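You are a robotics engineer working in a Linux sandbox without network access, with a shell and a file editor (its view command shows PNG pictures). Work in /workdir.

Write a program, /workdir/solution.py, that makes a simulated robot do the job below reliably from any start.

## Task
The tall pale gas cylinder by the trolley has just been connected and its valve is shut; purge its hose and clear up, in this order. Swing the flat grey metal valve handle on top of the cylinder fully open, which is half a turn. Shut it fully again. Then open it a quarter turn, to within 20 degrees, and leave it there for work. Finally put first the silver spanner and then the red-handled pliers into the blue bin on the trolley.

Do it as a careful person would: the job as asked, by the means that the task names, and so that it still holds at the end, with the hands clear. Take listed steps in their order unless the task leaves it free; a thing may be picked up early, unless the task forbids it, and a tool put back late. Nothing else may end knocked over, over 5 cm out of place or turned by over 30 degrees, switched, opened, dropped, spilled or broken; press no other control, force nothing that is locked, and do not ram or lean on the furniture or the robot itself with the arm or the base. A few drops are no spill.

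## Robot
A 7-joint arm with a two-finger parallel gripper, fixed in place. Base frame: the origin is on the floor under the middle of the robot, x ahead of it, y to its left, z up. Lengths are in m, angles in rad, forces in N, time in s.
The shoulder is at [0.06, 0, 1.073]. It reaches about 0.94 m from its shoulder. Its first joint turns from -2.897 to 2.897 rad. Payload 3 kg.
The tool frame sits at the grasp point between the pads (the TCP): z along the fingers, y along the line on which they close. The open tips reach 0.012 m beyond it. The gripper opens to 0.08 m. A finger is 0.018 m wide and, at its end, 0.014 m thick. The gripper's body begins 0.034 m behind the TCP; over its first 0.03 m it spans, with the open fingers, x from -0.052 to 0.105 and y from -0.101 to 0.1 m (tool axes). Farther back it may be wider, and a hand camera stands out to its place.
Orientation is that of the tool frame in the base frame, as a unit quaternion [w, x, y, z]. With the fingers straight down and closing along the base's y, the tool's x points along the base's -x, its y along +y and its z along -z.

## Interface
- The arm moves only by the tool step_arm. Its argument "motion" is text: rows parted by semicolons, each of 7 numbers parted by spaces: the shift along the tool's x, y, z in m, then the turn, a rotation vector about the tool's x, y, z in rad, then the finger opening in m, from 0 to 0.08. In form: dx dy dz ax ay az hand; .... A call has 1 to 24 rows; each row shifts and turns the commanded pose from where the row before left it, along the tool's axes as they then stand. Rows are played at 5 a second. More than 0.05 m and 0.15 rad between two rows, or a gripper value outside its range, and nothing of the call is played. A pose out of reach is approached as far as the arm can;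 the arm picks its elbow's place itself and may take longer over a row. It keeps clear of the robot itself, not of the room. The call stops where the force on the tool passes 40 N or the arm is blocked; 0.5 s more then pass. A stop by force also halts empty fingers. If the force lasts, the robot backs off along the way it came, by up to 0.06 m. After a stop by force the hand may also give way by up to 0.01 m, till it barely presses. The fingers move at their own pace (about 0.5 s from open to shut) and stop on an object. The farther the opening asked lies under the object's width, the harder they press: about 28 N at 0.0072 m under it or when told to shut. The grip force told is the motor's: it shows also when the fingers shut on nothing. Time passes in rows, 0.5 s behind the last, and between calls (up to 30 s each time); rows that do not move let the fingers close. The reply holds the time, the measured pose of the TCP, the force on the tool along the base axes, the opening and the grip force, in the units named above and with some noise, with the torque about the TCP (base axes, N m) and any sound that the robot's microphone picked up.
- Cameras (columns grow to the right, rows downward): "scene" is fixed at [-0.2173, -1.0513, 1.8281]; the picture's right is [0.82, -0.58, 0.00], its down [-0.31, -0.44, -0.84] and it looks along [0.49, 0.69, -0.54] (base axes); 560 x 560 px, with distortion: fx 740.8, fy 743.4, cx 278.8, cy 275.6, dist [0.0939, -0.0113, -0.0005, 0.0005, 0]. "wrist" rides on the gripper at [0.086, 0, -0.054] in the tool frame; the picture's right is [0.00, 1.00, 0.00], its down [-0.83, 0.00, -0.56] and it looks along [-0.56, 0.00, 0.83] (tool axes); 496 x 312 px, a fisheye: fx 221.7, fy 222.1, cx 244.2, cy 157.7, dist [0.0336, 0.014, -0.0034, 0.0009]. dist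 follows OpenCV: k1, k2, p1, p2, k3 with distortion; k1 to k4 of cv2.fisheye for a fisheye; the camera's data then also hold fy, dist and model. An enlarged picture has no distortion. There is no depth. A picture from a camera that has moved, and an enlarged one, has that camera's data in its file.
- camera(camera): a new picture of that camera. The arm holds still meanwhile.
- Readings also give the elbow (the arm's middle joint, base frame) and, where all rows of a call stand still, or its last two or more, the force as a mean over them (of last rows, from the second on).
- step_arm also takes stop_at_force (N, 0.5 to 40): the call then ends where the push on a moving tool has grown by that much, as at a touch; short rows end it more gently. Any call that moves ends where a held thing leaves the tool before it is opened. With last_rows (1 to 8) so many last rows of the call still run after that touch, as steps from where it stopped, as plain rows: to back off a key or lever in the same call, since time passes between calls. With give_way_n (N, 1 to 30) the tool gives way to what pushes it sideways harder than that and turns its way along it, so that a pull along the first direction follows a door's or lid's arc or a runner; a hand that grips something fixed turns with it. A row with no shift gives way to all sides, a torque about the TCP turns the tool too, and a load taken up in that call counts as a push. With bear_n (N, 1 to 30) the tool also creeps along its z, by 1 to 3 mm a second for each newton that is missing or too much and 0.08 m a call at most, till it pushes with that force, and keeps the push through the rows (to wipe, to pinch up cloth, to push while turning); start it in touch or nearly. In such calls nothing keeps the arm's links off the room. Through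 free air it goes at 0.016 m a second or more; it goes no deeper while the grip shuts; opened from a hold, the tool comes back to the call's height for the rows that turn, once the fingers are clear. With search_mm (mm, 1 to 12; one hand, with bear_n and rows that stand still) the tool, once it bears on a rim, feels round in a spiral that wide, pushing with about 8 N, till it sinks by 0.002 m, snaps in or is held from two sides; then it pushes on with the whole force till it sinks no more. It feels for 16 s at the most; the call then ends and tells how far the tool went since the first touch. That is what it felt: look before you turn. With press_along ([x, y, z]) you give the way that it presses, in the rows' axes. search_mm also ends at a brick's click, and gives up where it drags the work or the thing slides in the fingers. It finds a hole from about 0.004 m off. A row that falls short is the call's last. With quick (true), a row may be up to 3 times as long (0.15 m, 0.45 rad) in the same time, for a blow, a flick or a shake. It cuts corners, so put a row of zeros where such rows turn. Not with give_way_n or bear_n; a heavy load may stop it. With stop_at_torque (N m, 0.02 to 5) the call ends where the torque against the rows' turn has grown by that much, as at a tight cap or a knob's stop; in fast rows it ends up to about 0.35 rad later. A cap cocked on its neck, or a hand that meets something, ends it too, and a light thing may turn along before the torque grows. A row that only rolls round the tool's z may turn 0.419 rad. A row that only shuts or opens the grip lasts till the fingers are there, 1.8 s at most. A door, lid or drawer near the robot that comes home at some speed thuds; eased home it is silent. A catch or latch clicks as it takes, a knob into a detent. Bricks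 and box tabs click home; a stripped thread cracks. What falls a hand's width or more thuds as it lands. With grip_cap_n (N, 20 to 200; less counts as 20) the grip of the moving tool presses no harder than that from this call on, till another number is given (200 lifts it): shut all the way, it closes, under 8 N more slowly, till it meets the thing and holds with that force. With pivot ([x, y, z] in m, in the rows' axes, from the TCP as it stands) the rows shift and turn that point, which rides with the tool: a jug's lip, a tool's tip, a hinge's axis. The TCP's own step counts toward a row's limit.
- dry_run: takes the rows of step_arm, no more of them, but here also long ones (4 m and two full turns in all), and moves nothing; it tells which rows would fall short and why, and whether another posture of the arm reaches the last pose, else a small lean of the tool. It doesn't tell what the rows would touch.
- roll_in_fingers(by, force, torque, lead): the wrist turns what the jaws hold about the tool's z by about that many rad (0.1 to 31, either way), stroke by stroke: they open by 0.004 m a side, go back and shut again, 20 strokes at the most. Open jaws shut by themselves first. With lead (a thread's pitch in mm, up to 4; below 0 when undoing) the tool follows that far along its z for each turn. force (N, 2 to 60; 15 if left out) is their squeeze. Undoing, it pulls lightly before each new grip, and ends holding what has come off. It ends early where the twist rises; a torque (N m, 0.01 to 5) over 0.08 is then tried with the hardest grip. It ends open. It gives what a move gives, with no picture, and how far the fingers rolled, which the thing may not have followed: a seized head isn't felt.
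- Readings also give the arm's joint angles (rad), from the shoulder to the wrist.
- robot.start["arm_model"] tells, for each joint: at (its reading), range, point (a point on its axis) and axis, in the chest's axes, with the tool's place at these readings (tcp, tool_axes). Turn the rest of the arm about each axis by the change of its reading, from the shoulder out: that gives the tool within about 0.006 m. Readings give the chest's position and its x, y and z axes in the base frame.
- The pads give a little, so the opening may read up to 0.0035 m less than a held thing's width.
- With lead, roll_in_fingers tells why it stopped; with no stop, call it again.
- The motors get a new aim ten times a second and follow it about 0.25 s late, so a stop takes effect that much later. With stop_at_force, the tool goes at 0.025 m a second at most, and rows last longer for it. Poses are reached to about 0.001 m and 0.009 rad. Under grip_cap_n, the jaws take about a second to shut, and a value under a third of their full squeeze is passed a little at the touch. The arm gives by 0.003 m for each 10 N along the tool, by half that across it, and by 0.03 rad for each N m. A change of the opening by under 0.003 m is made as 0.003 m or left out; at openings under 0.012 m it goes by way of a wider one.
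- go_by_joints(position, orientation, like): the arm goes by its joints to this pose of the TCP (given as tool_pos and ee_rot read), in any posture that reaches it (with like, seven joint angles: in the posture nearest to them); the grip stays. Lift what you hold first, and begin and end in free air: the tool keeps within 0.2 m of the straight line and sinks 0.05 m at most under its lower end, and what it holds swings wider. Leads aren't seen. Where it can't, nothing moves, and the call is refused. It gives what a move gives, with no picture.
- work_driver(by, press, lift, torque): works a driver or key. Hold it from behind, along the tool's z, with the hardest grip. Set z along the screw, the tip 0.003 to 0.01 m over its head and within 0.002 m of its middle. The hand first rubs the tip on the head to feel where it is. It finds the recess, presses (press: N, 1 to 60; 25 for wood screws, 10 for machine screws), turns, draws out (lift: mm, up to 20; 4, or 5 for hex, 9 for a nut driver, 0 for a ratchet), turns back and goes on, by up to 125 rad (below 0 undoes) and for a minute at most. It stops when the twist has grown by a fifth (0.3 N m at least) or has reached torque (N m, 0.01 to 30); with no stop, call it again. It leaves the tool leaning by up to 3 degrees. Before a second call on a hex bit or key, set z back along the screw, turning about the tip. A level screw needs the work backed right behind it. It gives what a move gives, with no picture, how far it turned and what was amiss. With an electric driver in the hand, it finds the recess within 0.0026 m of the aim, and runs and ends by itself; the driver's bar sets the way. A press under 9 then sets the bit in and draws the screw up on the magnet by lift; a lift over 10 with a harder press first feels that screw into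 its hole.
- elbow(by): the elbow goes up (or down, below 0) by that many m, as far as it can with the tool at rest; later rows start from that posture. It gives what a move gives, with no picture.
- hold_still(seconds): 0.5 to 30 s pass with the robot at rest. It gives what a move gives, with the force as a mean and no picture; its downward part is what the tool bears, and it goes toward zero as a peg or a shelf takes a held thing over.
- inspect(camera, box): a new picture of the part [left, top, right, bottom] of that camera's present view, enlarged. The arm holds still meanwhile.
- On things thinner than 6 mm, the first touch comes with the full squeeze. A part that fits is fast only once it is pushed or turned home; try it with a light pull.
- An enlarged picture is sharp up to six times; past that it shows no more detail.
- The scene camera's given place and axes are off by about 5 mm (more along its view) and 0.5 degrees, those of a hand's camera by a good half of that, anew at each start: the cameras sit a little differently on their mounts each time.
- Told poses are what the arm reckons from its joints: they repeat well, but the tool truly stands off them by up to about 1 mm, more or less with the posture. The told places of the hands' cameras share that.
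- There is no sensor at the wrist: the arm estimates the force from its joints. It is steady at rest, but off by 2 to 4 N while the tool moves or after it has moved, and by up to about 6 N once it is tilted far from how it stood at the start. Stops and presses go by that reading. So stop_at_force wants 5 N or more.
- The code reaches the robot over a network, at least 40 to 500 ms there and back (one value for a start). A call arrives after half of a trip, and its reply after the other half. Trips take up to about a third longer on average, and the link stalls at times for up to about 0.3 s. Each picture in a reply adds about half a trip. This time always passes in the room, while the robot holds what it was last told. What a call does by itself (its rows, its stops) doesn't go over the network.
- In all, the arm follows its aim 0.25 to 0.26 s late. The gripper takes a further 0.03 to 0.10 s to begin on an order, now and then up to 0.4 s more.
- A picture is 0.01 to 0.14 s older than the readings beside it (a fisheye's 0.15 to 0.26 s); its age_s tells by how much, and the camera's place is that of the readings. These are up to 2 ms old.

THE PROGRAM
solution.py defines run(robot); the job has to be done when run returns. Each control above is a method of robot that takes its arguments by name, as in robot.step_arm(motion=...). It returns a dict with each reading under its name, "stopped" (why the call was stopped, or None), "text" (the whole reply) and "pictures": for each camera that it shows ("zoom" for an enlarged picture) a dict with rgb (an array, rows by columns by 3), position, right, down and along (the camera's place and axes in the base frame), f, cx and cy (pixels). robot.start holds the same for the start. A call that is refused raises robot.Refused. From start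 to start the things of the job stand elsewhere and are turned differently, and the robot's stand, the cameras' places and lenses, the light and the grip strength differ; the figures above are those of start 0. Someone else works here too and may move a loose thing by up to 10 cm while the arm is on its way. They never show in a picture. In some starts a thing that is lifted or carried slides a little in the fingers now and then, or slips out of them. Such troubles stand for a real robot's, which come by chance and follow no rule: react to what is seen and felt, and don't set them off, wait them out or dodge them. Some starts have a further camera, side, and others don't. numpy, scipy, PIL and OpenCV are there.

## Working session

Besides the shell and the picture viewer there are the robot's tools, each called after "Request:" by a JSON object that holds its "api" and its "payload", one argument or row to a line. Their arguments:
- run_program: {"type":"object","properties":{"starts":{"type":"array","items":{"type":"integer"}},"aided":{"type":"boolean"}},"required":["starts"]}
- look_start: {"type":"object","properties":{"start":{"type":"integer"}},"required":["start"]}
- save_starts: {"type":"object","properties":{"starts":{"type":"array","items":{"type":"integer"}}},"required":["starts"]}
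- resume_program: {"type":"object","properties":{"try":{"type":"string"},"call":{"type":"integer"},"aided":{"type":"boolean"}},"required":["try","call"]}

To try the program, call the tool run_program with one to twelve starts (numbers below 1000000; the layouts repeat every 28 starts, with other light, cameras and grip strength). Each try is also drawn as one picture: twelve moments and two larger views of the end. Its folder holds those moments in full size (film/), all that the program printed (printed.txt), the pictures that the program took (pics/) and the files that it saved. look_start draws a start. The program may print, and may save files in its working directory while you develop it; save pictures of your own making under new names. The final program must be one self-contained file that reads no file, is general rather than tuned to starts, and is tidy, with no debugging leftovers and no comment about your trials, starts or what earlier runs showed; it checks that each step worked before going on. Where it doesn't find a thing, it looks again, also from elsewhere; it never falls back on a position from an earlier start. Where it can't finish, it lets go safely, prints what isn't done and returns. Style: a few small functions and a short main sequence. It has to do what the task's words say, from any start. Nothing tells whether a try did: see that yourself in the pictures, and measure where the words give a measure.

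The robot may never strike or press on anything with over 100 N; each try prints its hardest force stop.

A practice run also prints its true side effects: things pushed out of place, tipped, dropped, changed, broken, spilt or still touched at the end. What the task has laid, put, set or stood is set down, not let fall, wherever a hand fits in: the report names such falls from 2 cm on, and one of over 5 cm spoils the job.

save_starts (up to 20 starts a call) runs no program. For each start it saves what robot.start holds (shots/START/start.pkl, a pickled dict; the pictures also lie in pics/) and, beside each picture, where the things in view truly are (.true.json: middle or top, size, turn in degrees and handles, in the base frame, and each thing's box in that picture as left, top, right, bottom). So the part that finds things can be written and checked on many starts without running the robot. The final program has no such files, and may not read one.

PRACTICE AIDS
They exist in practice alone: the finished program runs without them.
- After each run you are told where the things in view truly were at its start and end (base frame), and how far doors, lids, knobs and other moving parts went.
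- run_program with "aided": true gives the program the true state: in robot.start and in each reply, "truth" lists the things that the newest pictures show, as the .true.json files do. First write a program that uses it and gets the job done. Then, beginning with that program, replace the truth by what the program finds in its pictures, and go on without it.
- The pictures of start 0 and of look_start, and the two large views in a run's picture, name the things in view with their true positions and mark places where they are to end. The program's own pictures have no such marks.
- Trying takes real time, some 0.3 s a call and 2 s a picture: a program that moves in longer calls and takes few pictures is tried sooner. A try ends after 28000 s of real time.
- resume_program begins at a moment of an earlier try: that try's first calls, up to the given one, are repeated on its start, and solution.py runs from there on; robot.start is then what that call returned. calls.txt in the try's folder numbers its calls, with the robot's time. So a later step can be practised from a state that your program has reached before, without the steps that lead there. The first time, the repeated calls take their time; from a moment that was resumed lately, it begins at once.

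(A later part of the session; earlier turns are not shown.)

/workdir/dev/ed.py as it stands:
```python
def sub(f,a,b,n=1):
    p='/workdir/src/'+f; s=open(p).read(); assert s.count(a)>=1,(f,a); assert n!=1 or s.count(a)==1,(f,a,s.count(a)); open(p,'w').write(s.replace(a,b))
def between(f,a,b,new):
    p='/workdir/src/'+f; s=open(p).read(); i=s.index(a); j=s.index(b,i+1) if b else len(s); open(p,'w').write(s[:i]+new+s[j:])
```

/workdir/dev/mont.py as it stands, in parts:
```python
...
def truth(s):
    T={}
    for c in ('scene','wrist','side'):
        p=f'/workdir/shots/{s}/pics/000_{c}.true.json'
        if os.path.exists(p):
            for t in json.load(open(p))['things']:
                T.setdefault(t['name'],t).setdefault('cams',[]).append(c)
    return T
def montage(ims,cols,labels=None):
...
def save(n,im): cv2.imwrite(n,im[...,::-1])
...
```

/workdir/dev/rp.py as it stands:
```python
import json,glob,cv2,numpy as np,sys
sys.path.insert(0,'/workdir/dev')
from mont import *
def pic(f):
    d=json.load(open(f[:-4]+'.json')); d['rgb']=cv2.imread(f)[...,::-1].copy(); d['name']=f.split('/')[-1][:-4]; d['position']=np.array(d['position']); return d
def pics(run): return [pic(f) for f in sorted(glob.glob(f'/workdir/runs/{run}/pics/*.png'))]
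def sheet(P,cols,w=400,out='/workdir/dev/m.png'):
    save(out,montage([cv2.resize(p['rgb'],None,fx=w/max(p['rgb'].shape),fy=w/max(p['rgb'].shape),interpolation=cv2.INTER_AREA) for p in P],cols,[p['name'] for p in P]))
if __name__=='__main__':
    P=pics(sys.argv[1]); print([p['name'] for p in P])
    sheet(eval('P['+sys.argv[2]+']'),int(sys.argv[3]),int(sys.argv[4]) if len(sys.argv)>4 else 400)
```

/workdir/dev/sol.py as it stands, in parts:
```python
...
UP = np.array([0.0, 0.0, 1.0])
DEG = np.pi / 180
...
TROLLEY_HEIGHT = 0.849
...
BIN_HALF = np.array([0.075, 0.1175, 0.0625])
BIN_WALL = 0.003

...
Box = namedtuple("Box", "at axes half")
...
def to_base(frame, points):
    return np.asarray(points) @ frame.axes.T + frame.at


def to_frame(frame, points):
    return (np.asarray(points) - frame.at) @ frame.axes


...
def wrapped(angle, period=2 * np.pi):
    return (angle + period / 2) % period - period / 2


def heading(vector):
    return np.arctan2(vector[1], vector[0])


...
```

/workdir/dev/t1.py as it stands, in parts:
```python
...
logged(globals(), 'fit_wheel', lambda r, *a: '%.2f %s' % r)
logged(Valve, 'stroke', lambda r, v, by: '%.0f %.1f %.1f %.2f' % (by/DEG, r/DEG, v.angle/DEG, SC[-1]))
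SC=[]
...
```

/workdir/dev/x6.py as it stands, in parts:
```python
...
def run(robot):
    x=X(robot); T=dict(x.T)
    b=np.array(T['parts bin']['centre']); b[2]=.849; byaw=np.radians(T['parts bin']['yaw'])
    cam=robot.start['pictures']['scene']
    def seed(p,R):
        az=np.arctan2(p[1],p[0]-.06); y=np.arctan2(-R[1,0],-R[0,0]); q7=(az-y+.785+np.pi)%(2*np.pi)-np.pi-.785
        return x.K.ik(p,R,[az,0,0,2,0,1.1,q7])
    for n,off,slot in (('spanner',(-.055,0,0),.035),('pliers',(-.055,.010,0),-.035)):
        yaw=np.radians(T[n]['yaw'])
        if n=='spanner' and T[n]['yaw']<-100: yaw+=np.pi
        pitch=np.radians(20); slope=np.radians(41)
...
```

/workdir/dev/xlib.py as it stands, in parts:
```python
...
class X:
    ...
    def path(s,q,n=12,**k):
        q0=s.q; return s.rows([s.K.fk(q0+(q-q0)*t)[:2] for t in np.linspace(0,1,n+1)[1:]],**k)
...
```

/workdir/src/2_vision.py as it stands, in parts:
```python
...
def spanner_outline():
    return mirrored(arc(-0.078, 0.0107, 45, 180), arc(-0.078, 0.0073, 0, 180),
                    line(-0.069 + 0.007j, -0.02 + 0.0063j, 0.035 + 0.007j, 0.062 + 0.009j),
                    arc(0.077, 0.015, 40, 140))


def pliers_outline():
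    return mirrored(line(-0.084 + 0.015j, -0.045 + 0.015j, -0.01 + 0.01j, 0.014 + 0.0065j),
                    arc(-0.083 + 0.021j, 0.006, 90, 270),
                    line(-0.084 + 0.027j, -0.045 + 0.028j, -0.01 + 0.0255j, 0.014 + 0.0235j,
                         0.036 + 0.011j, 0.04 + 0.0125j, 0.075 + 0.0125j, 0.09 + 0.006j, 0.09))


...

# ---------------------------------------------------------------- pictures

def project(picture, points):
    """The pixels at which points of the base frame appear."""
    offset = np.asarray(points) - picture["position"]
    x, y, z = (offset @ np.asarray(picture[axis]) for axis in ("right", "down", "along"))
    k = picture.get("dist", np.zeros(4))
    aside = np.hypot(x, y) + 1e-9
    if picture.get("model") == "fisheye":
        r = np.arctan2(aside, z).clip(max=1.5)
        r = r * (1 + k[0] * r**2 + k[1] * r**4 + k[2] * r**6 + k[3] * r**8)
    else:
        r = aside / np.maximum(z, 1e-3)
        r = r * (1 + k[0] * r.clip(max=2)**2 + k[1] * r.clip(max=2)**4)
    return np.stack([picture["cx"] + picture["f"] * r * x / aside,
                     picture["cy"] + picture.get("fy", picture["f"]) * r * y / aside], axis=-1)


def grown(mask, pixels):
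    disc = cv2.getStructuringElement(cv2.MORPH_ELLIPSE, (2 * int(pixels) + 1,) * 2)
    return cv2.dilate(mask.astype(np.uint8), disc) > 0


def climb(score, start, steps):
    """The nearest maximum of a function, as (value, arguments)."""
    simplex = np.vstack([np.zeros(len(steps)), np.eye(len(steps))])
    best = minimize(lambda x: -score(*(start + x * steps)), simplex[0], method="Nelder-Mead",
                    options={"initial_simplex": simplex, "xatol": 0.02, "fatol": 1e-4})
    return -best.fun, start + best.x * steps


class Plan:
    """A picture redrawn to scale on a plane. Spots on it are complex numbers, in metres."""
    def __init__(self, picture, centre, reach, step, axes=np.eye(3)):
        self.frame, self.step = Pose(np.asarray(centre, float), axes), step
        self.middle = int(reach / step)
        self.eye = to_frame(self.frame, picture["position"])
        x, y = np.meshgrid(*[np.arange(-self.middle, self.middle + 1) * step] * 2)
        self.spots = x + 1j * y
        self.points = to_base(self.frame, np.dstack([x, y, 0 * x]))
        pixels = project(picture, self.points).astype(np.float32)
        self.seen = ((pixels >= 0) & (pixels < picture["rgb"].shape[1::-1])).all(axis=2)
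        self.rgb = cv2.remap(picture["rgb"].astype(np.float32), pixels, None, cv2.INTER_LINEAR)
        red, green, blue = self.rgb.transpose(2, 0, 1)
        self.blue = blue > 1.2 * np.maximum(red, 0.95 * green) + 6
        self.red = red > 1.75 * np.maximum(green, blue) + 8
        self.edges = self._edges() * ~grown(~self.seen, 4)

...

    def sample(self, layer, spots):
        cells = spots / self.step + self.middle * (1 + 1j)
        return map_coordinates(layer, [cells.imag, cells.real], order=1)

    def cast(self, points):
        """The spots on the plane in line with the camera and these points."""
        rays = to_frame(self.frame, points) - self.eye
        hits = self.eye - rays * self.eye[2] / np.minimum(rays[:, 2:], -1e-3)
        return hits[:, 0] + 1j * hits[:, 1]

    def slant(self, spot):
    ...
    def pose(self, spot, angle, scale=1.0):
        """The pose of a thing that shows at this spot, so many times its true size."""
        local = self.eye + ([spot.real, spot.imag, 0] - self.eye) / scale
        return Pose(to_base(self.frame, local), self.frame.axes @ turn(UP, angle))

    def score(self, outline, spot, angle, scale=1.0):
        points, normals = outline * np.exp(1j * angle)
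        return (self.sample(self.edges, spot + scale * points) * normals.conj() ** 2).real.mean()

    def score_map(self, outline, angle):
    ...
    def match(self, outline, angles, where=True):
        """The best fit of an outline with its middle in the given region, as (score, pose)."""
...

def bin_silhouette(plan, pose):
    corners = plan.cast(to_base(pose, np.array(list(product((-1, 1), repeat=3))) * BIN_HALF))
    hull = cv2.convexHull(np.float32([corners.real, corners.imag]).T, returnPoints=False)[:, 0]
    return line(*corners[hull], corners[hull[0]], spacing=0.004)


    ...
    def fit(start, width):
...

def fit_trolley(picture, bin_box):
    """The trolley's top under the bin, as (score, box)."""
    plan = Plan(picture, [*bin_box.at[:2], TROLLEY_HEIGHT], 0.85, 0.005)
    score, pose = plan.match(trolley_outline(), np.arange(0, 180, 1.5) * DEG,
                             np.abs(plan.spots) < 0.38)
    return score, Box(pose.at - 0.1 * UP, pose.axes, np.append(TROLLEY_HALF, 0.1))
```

View /workdir/dev/m.png

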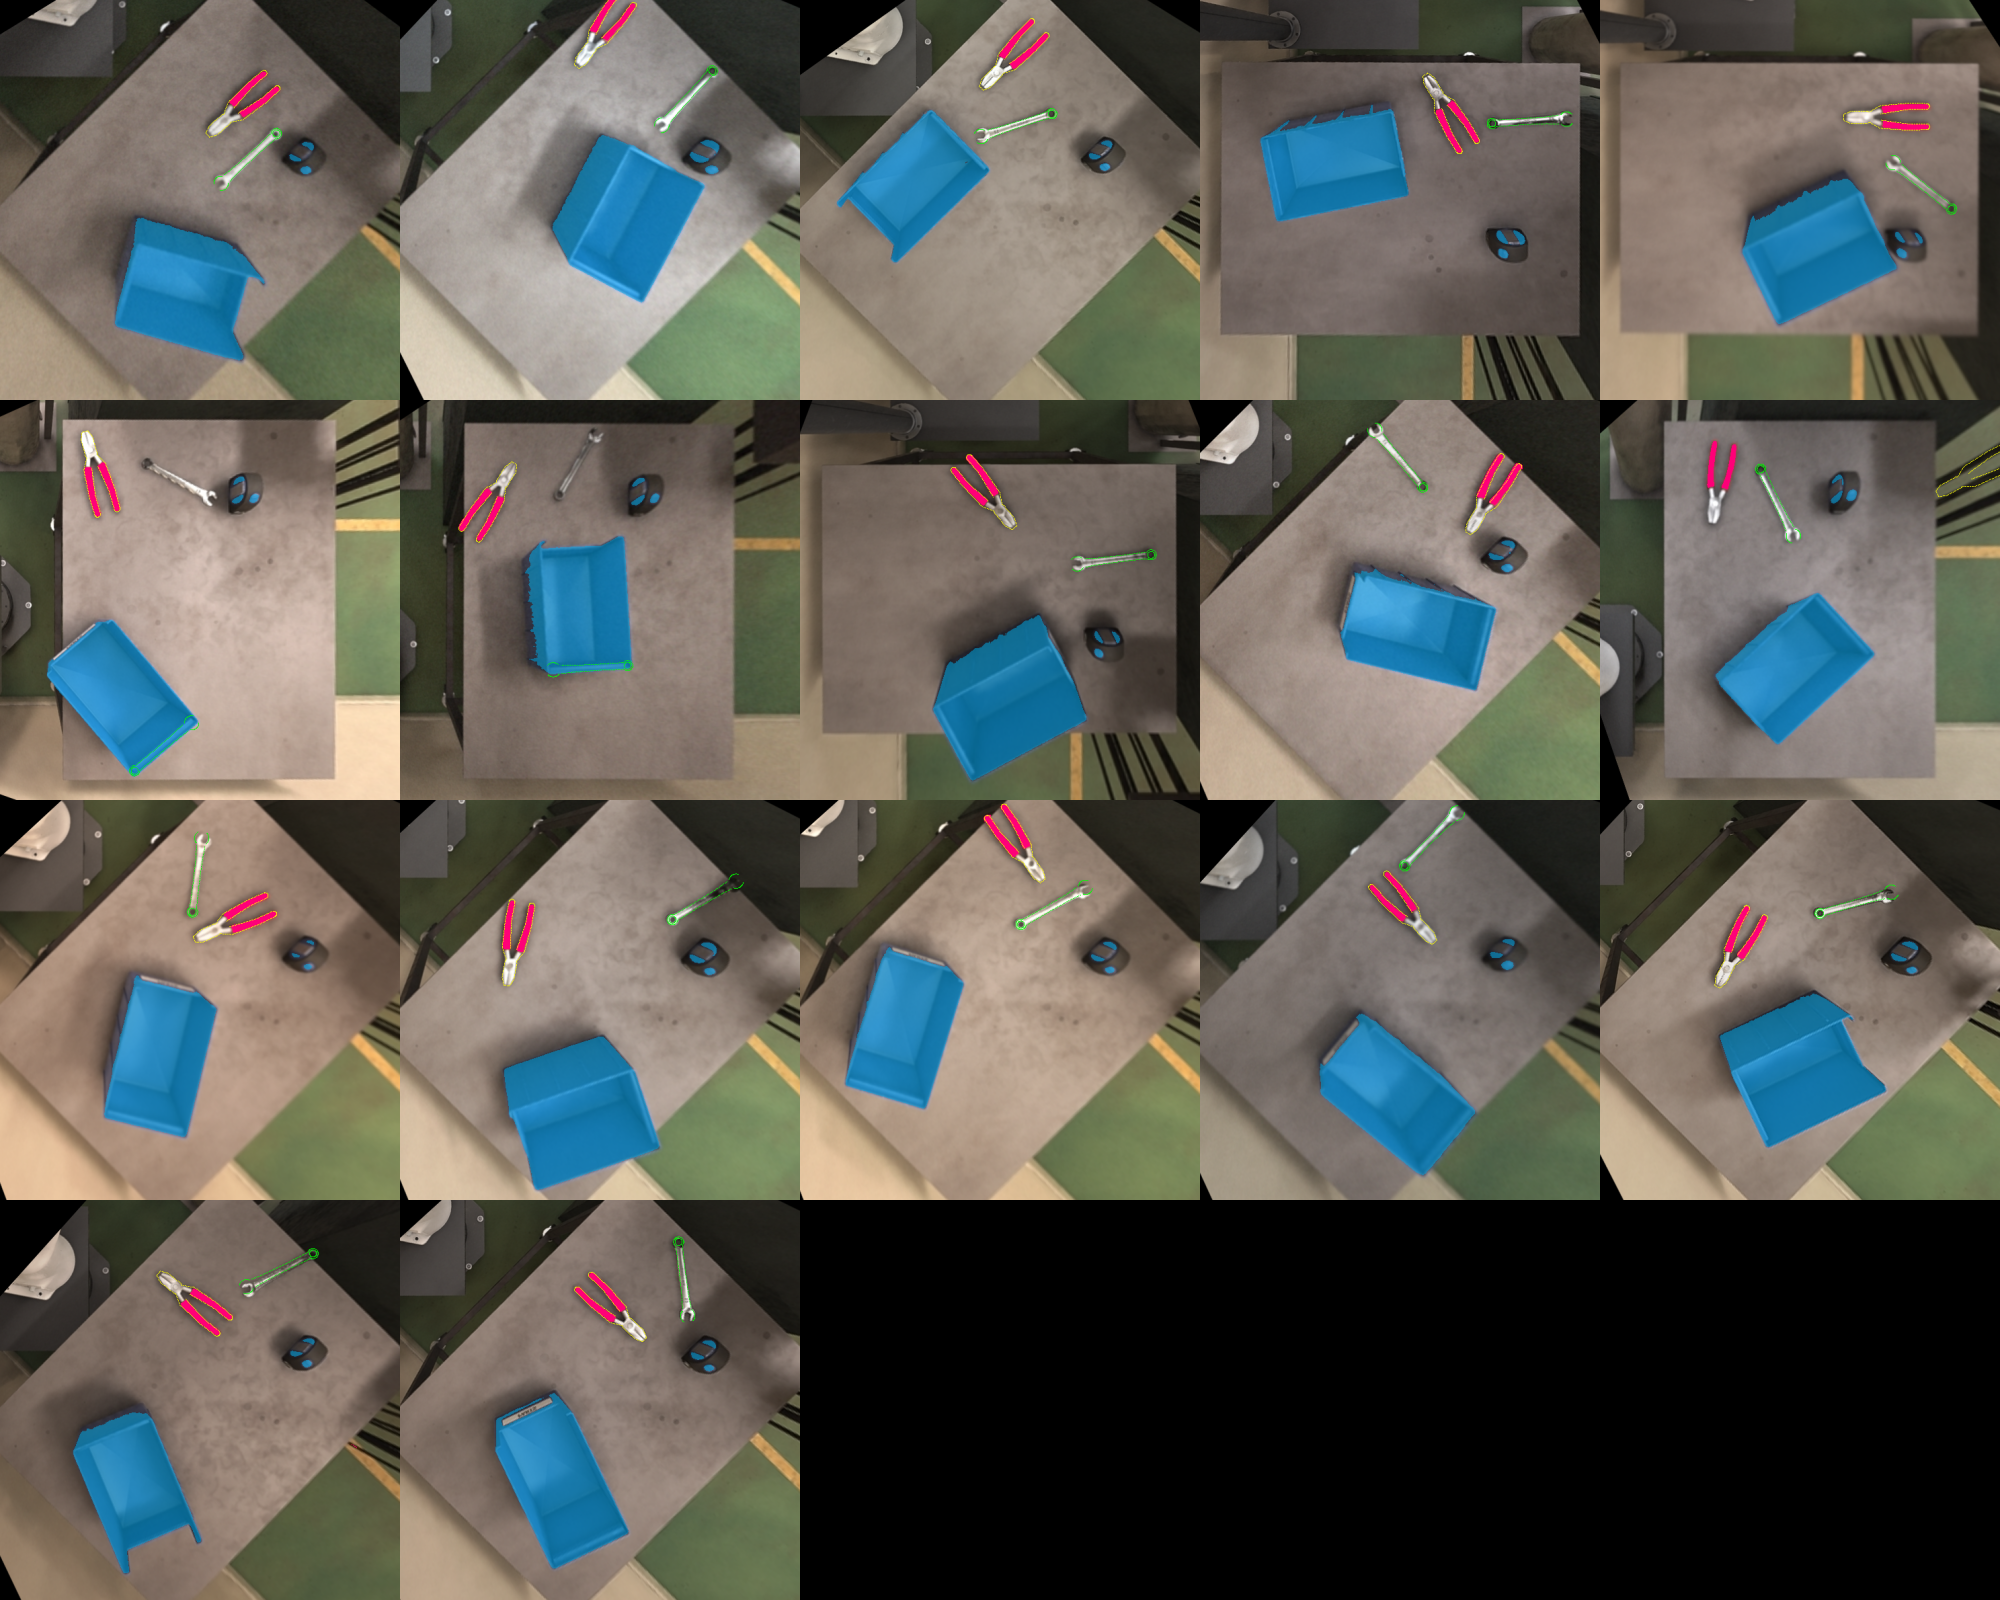

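```bash
cd /workdir && python3 - <<'E'
import sys; sys.path.insert(0,'dev')
from ed import *
sub('1_head.py','BIN_WALL = 0.003','BIN_WALL, BIN_FRONT_HEIGHT = 0.003, 0.07')
sub('2_vision.py','''        red, green, blue = self.rgb.transpose(2, 0, 1)
        self.blue = blue > 1.2 * np.maximum(red, 0.95 * green) + 6
        self.red = red > 1.75 * np.maximum(green, blue) + 8
''','''        red, green, blue = cv2.blur(self.rgb, (3, 3)).transpose(2, 0, 1) + 5
        tint = np.log(2 * blue / (red + green))
        grey = tint[self.seen & (np.abs(tint) < 0.25)]
        self.blue = self.seen & (tint > 0.17 + (np.median(grey) if grey.size else 0))
        self.red = red > 1.7 * np.maximum(green, blue)
''')
sub('2_vision.py','''    def sample(self, layer, spots):
        cells = spots / self.step + self.middle * (1 + 1j)
        return map_coordinates(layer, [cells.imag, cells.real], order=1)

    def cast(self, points):
        """The spots on the plane in line with the camera and these points."""
        rays = to_frame(self.frame, points) - self.eye
        hits = self.eye - rays * self.eye[2] / np.minimum(rays[:, 2:], -1e-3)
        return hits[:, 0] + 1j * hits[:, 1]
''','''    def covered(self, faces):
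        """The part of the plan that the camera sees in line with these flat faces."""
        rays = to_frame(self.frame, faces) - self.eye
        hits = self.eye - rays * self.eye[2] / np.minimum(rays[..., 2:], -1e-2)
        mask = np.zeros(self.spots.shape, np.uint8)
        for corners in np.round(16 * (hits[..., :2] / self.step + self.middle)).astype(np.int32):
            cv2.fillConvexPoly(mask, corners, 1, shift=4)
        return mask > 0

    def within(self, box, margin=0.0):
        return (np.abs(to_frame(box, self.points)) < box.half + margin)[..., :2].all(axis=2)
''')
sub('2_vision.py','''        return (self.sample(self.edges, spot + scale * points) * normals.conj() ** 2).real.mean()
''','''        cells = (spot + scale * points) / self.step + self.middle * (1 + 1j)
        edges = map_coordinates(self.edges, [cells.imag, cells.real], order=1)
        return (edges * normals.conj() ** 2).real.mean()
''')
between('2_vision.py','def bin_silhouette','def fit_trolley','''def bin_faces():
    """The bin's floor and walls in its own frame; the low front wall is toward -y."""
    floor = BIN_HALF * [(-1, -1, -1), (1, -1, -1), (1, 1, -1), (-1, 1, -1)]
    heights = BIN_FRONT_HEIGHT, *[2 * BIN_HALF[2]] * 3
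    return np.array([floor] + [[a, b, b + height * UP, a + height * UP]
                               for a, b, height in zip(floor, np.roll(floor, -1, axis=0), heights)])


def fit_bin(picture, near, reach):
    """The blue bin within reach of a point, as (score, box)."""
    plan = Plan(picture, [*near[:2], TROLLEY_HEIGHT + BIN_HALF[2]], reach + 0.2, 0.005)
    bulk = cv2.blur(plan.blue * 1.0, (31, 31)) - cv2.blur(plan.blue * 1.0, (91, 91))
    spot = plan.spots.flat[np.where(np.abs(plan.spots) < reach, bulk, -1).argmax()]
    plan, faces = Plan(picture, plan.pose(spot, 0).at, 0.24, 0.0015), bin_faces()

    def agreement(x, y, angle):
        covered = plan.covered(to_base(plan.pose(x + 1j * y, angle), faces)) & plan.seen
        return np.count_nonzero(covered & plan.blue) / (np.count_nonzero(covered | plan.blue) + 1)

    fits = [climb(agreement, [0, 0, angle * DEG], [0.02, 0.02, 0.2]) for angle in range(0, 360, 30)]
    score, (x, y, angle) = max(fits, key=lambda fit: fit[0])
    return score, Box(*plan.pose(x + 1j * y, angle), BIN_HALF)


''')
s=open('/workdir/src/2_vision.py').read()
s+='''

def fit_tool(plan, tool, where, angles=np.arange(0, 360, 4) * DEG):
    """The tool lying in the plan's plane, as (score, pose); only the pliers have red on them."""
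    if tool.red:
        return plan.match(tool.outline, angles, where & grown(plan.red, 0.015 / plan.step))
    plan.edges *= ~grown(plan.red, 0.004 / plan.step)
    return plan.match(tool.outline, angles, where)


def find_clutter(picture, top, bin_box):
    """Boxes round the dark or blue things that stand on the trolley beside the bin."""
    plan = Plan(picture, [*top.at[:2], TROLLEY_HEIGHT + CLUTTER_HALF[2]], 0.5, 0.004)
    free = plan.within(top, -0.025) & ~grown(plan.covered(to_base(bin_box, bin_faces())), 3)
    light = plan.rgb.mean(axis=2).astype(np.uint8)
    light[~free] = np.median(light[free])
    stuff = free & plan.seen & (plan.blue | (light < 0.65 * cv2.medianBlur(light, 41)))
    stuff = cv2.blur(stuff * 1.0, (11, 11)) > 0.6
    middles = cv2.connectedComponentsWithStats(stuff.astype(np.uint8))[3][1:].round().astype(int)
    return [Box(plan.points[row, column], top.axes, CLUTTER_HALF) for column, row in middles]
'''
s=s.replace('''# ---------------------------------------------------------------- pictures''','''# A hold is a place along the tool, from its middle, and the tool's width there.
Tool = namedtuple("Tool", "name outline red half holds slot")
SPANNER = Tool("spanner", spanner_outline(), False, np.array([0.089, 0.015, 0.004]),
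               holds=((-0.055, 0.013), (0.049, 0.016)), slot=-0.058)
PLIERS = Tool("pliers", pliers_outline(), True, np.array([0.089, 0.028, 0.008]),
              holds=((-0.055, 0.055), (0.056, 0.025)), slot=0.033)


# ---------------------------------------------------------------- pictures''')
open('/workdir/src/2_vision.py','w').write(s)
sub('1_head.py','\nPose =','CLUTTER_HALF = np.array([0.04, 0.045, 0.034])\n\nPose =')
E
dev/build.sh; cat > dev/v1.py <<'E'
from rp import *
import sol,time; from sol import *
np.set_printoptions(precision=4,suppress=True,linewidth=200)
ims=[]
def draw(im,p,pts,col):
    for u,v in project(p,pts):
        if 0<u<im.shape[1]-1 and 0<v<im.shape[0]-1: im[int(round(v)),int(round(u))]=col
def pts(o,pose): return to_base(pose,np.column_stack([o[0].real,o[0].imag,0*o[0].real]))
def wire(F): return np.vstack([np.linspace(a,b,30) for f in F for a,b in zip(f,np.roll(f,1,0))])
def boxw(b):
    f=np.array([(-1,-1,-1),(1,-1,-1),(1,1,-1),(-1,1,-1)]); return to_base(b,wire([f*b.half,-f*b.half]))
if __name__=='__main__':
  for run in sorted(glob.glob('/workdir/runs/01[012]_*'))[:1]+sorted(glob.glob('/workdir/runs/01[12]_*')):
    run=run.split('/')[-1]; s=int(run.split('start')[1]); T=truth(s%28)
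    Z=[p for p in pics(run) if 'zoom' in p['name']]
    t0=time.time(); sb,b=fit_bin(Z[0],Z[0]['position'],.7); st,t=fit_trolley(Z[0],b); sb2,b2=fit_bin(Z[1],b.at,.1); t1=time.time()
    e=lambda n,p,per=360:'%s %.0f'%(np.round((p.at-T[n]['centre']-(n=='pliers')*.01*p.axes[:,1])[:2]*1000),wrapped(heading(p.axes[:,0])/DEG-T[n]['yaw'],per))
    R=[]
    for tool in (SPANNER,PLIERS):
        pl=Plan(Z[0],t.at+.106*UP,.5,.002); pl.edges*=~grown(pl.blue,3)&pl.within(t,.03)
        R+=fit_tool(pl,tool,pl.within(t))
    s1,p1,s2,p2=R; C=find_clutter(Z[0],t,b)
    print(s,'bin %.2f %s | %.2f %s | tr %.2f | sp %.2f %s | pl %.2f %s'%(sb,e('parts bin',b),sb2,e('parts bin',b2),st,s1,e('spanner',p1),s2,e('pliers',p2)),len(C),'%.1f %.1f'%(t1-t0,time.time()-t1))
    im=Z[0]['rgb'].copy()
    draw(im,Z[0],pts(spanner_outline(),p1),(0,255,0)); draw(im,Z[0],pts(pliers_outline(),p2),(255,255,0)); draw(im,Z[0],to_base(b,wire(bin_faces())),(255,255,255)); draw(im,Z[0],boxw(t)[120:],(255,0,0))
    for c in C: draw(im,Z[0],boxw(c),(0,255,255))
    ims.append(cv2.resize(im[60:460,30:470],(396,360),interpolation=cv2.INTER_AREA))
  save('/workdir/dev/m.png',montage(ims,5))
E
cd dev; python3 v1.py
```

```text
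2 bin 0.95 [0. 4.] 0 | 0.95 [1. 4.] 0 | tr 0.69 | sp 0.69 [0. 1.] 1 | pl 0.65 [-1.  6.] -1 1 1.1 4.0
13 bin 0.94 [-6.  3.] -0 | 0.94 [-5.  3.] 0 | tr 0.73 | sp 0.63 [-6.  3.] -0 | pl 0.66 [-2.  7.] -0 2 1.2 4.1
23 bin 0.97 [-0. -2.] -1 | 0.96 [-1. -2.] -0 | tr 0.71 | sp 0.59 [ 0. -3.] -0 | pl 0.69 [0. 0.] -0 1 1.2 4.2
25 bin 0.97 [-0. -0.] 0 | 0.98 [ 0. -1.] 1 | tr 0.69 | sp 0.59 [-1. -0.] 1 | pl 0.69 [-1. -1.] 0 1 1.2 4.2
4 bin 0.94 [ 4. -2.] -0 | 0.95 [ 3. -2.] -0 | tr 0.74 | sp 0.62 [ 6. -2.] 2 | pl 0.63 [ 2. -1.] -1 1 1.2 4.1
28 bin 0.97 [-5. -4.] -1 | 0.97 [-6. -5.] -0 | tr 0.68 | sp 0.51 [ -7. -12.] 178 | pl 0.72 [-10. -11.] 1 1 1.1 3.9
29 bin 0.95 [1. 5.] 0 | 0.95 [2. 5.] 0 | tr 0.70 | sp 0.46 [-1.  8.] 177 | pl 0.68 [2. 3.] 0 2 1.1 4.1
31 bin 0.93 [ 1. -5.] 1 | 0.93 [-0. -7.] 0 | tr 0.61 | sp 0.61 [-2. -4.] 0 | pl 0.70 [ 2. -2.] 0 1 1.1 4.1
33 bin 0.91 [10.  2.] 0 | 0.92 [10.  2.] 0 | tr 0.66 | sp 0.58 [ 8. -0.] 0 | pl 0.66 [15.  3.] -1 3 1.2 4.2
34 bin 0.98 [-2. -2.] 0 | 0.98 [-2. -3.] 0 | tr 0.71 | sp 0.60 [-3. -4.] -0 | pl 0.65 [ 0. -1.] -0 2 1.2 4.2
35 bin 0.96 [ 6. 10.] -1 | 0.96 [6. 9.] -1 | tr 0.69 | sp 0.56 [4. 4.] -3 | pl 0.64 [ 5. 11.] -1 1 1.2 4.1
36 bin 0.96 [-3. -3.] 0 | 0.96 [-4. -6.] 0 | tr 0.65 | sp 0.53 [-4. -5.] -1 | pl 0.66 [ 2. -1.] -0 3 1.2 4.1
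37 bin 0.95 [-3.  2.] -1 | 0.96 [-4.  2.] -0 | tr 0.71 | sp 0.60 [-3. -3.] -3 | pl 0.65 [ 1. -1.] -0 1 1.2 4.2
38 bin 0.95 [ 0. -0.] -1 | 0.95 [-2. -2.] -0 | tr 0.70 | sp 0.51 [-7. -4.] 177 | pl 0.67 [ 1. -5.] -1 1 1.2 4.4
39 bin 0.95 [-5. -2.] -0 | 0.96 [-4. -1.] -0 | tr 0.75 | sp 0.61 [-2. -5.] -3 | pl 0.67 [-2.  1.] -2 2 1.2 4.3
40 bin 0.95 [4. 6.] -1 | 0.96 [3. 7.] -1 | tr 0.67 | sp 0.49 [4. 1.] -0 | pl 0.67 [-2.  2.] 1 3 1.2 4.2
42 bin 0.95 [-2.  0.] -1 | 0.96 [-1.  1.] -1 | tr 0.72 | sp 0.58 [-1. -5.] 179 | pl 0.74 [ 0. -4.] -0 2 1.2 4.1
```

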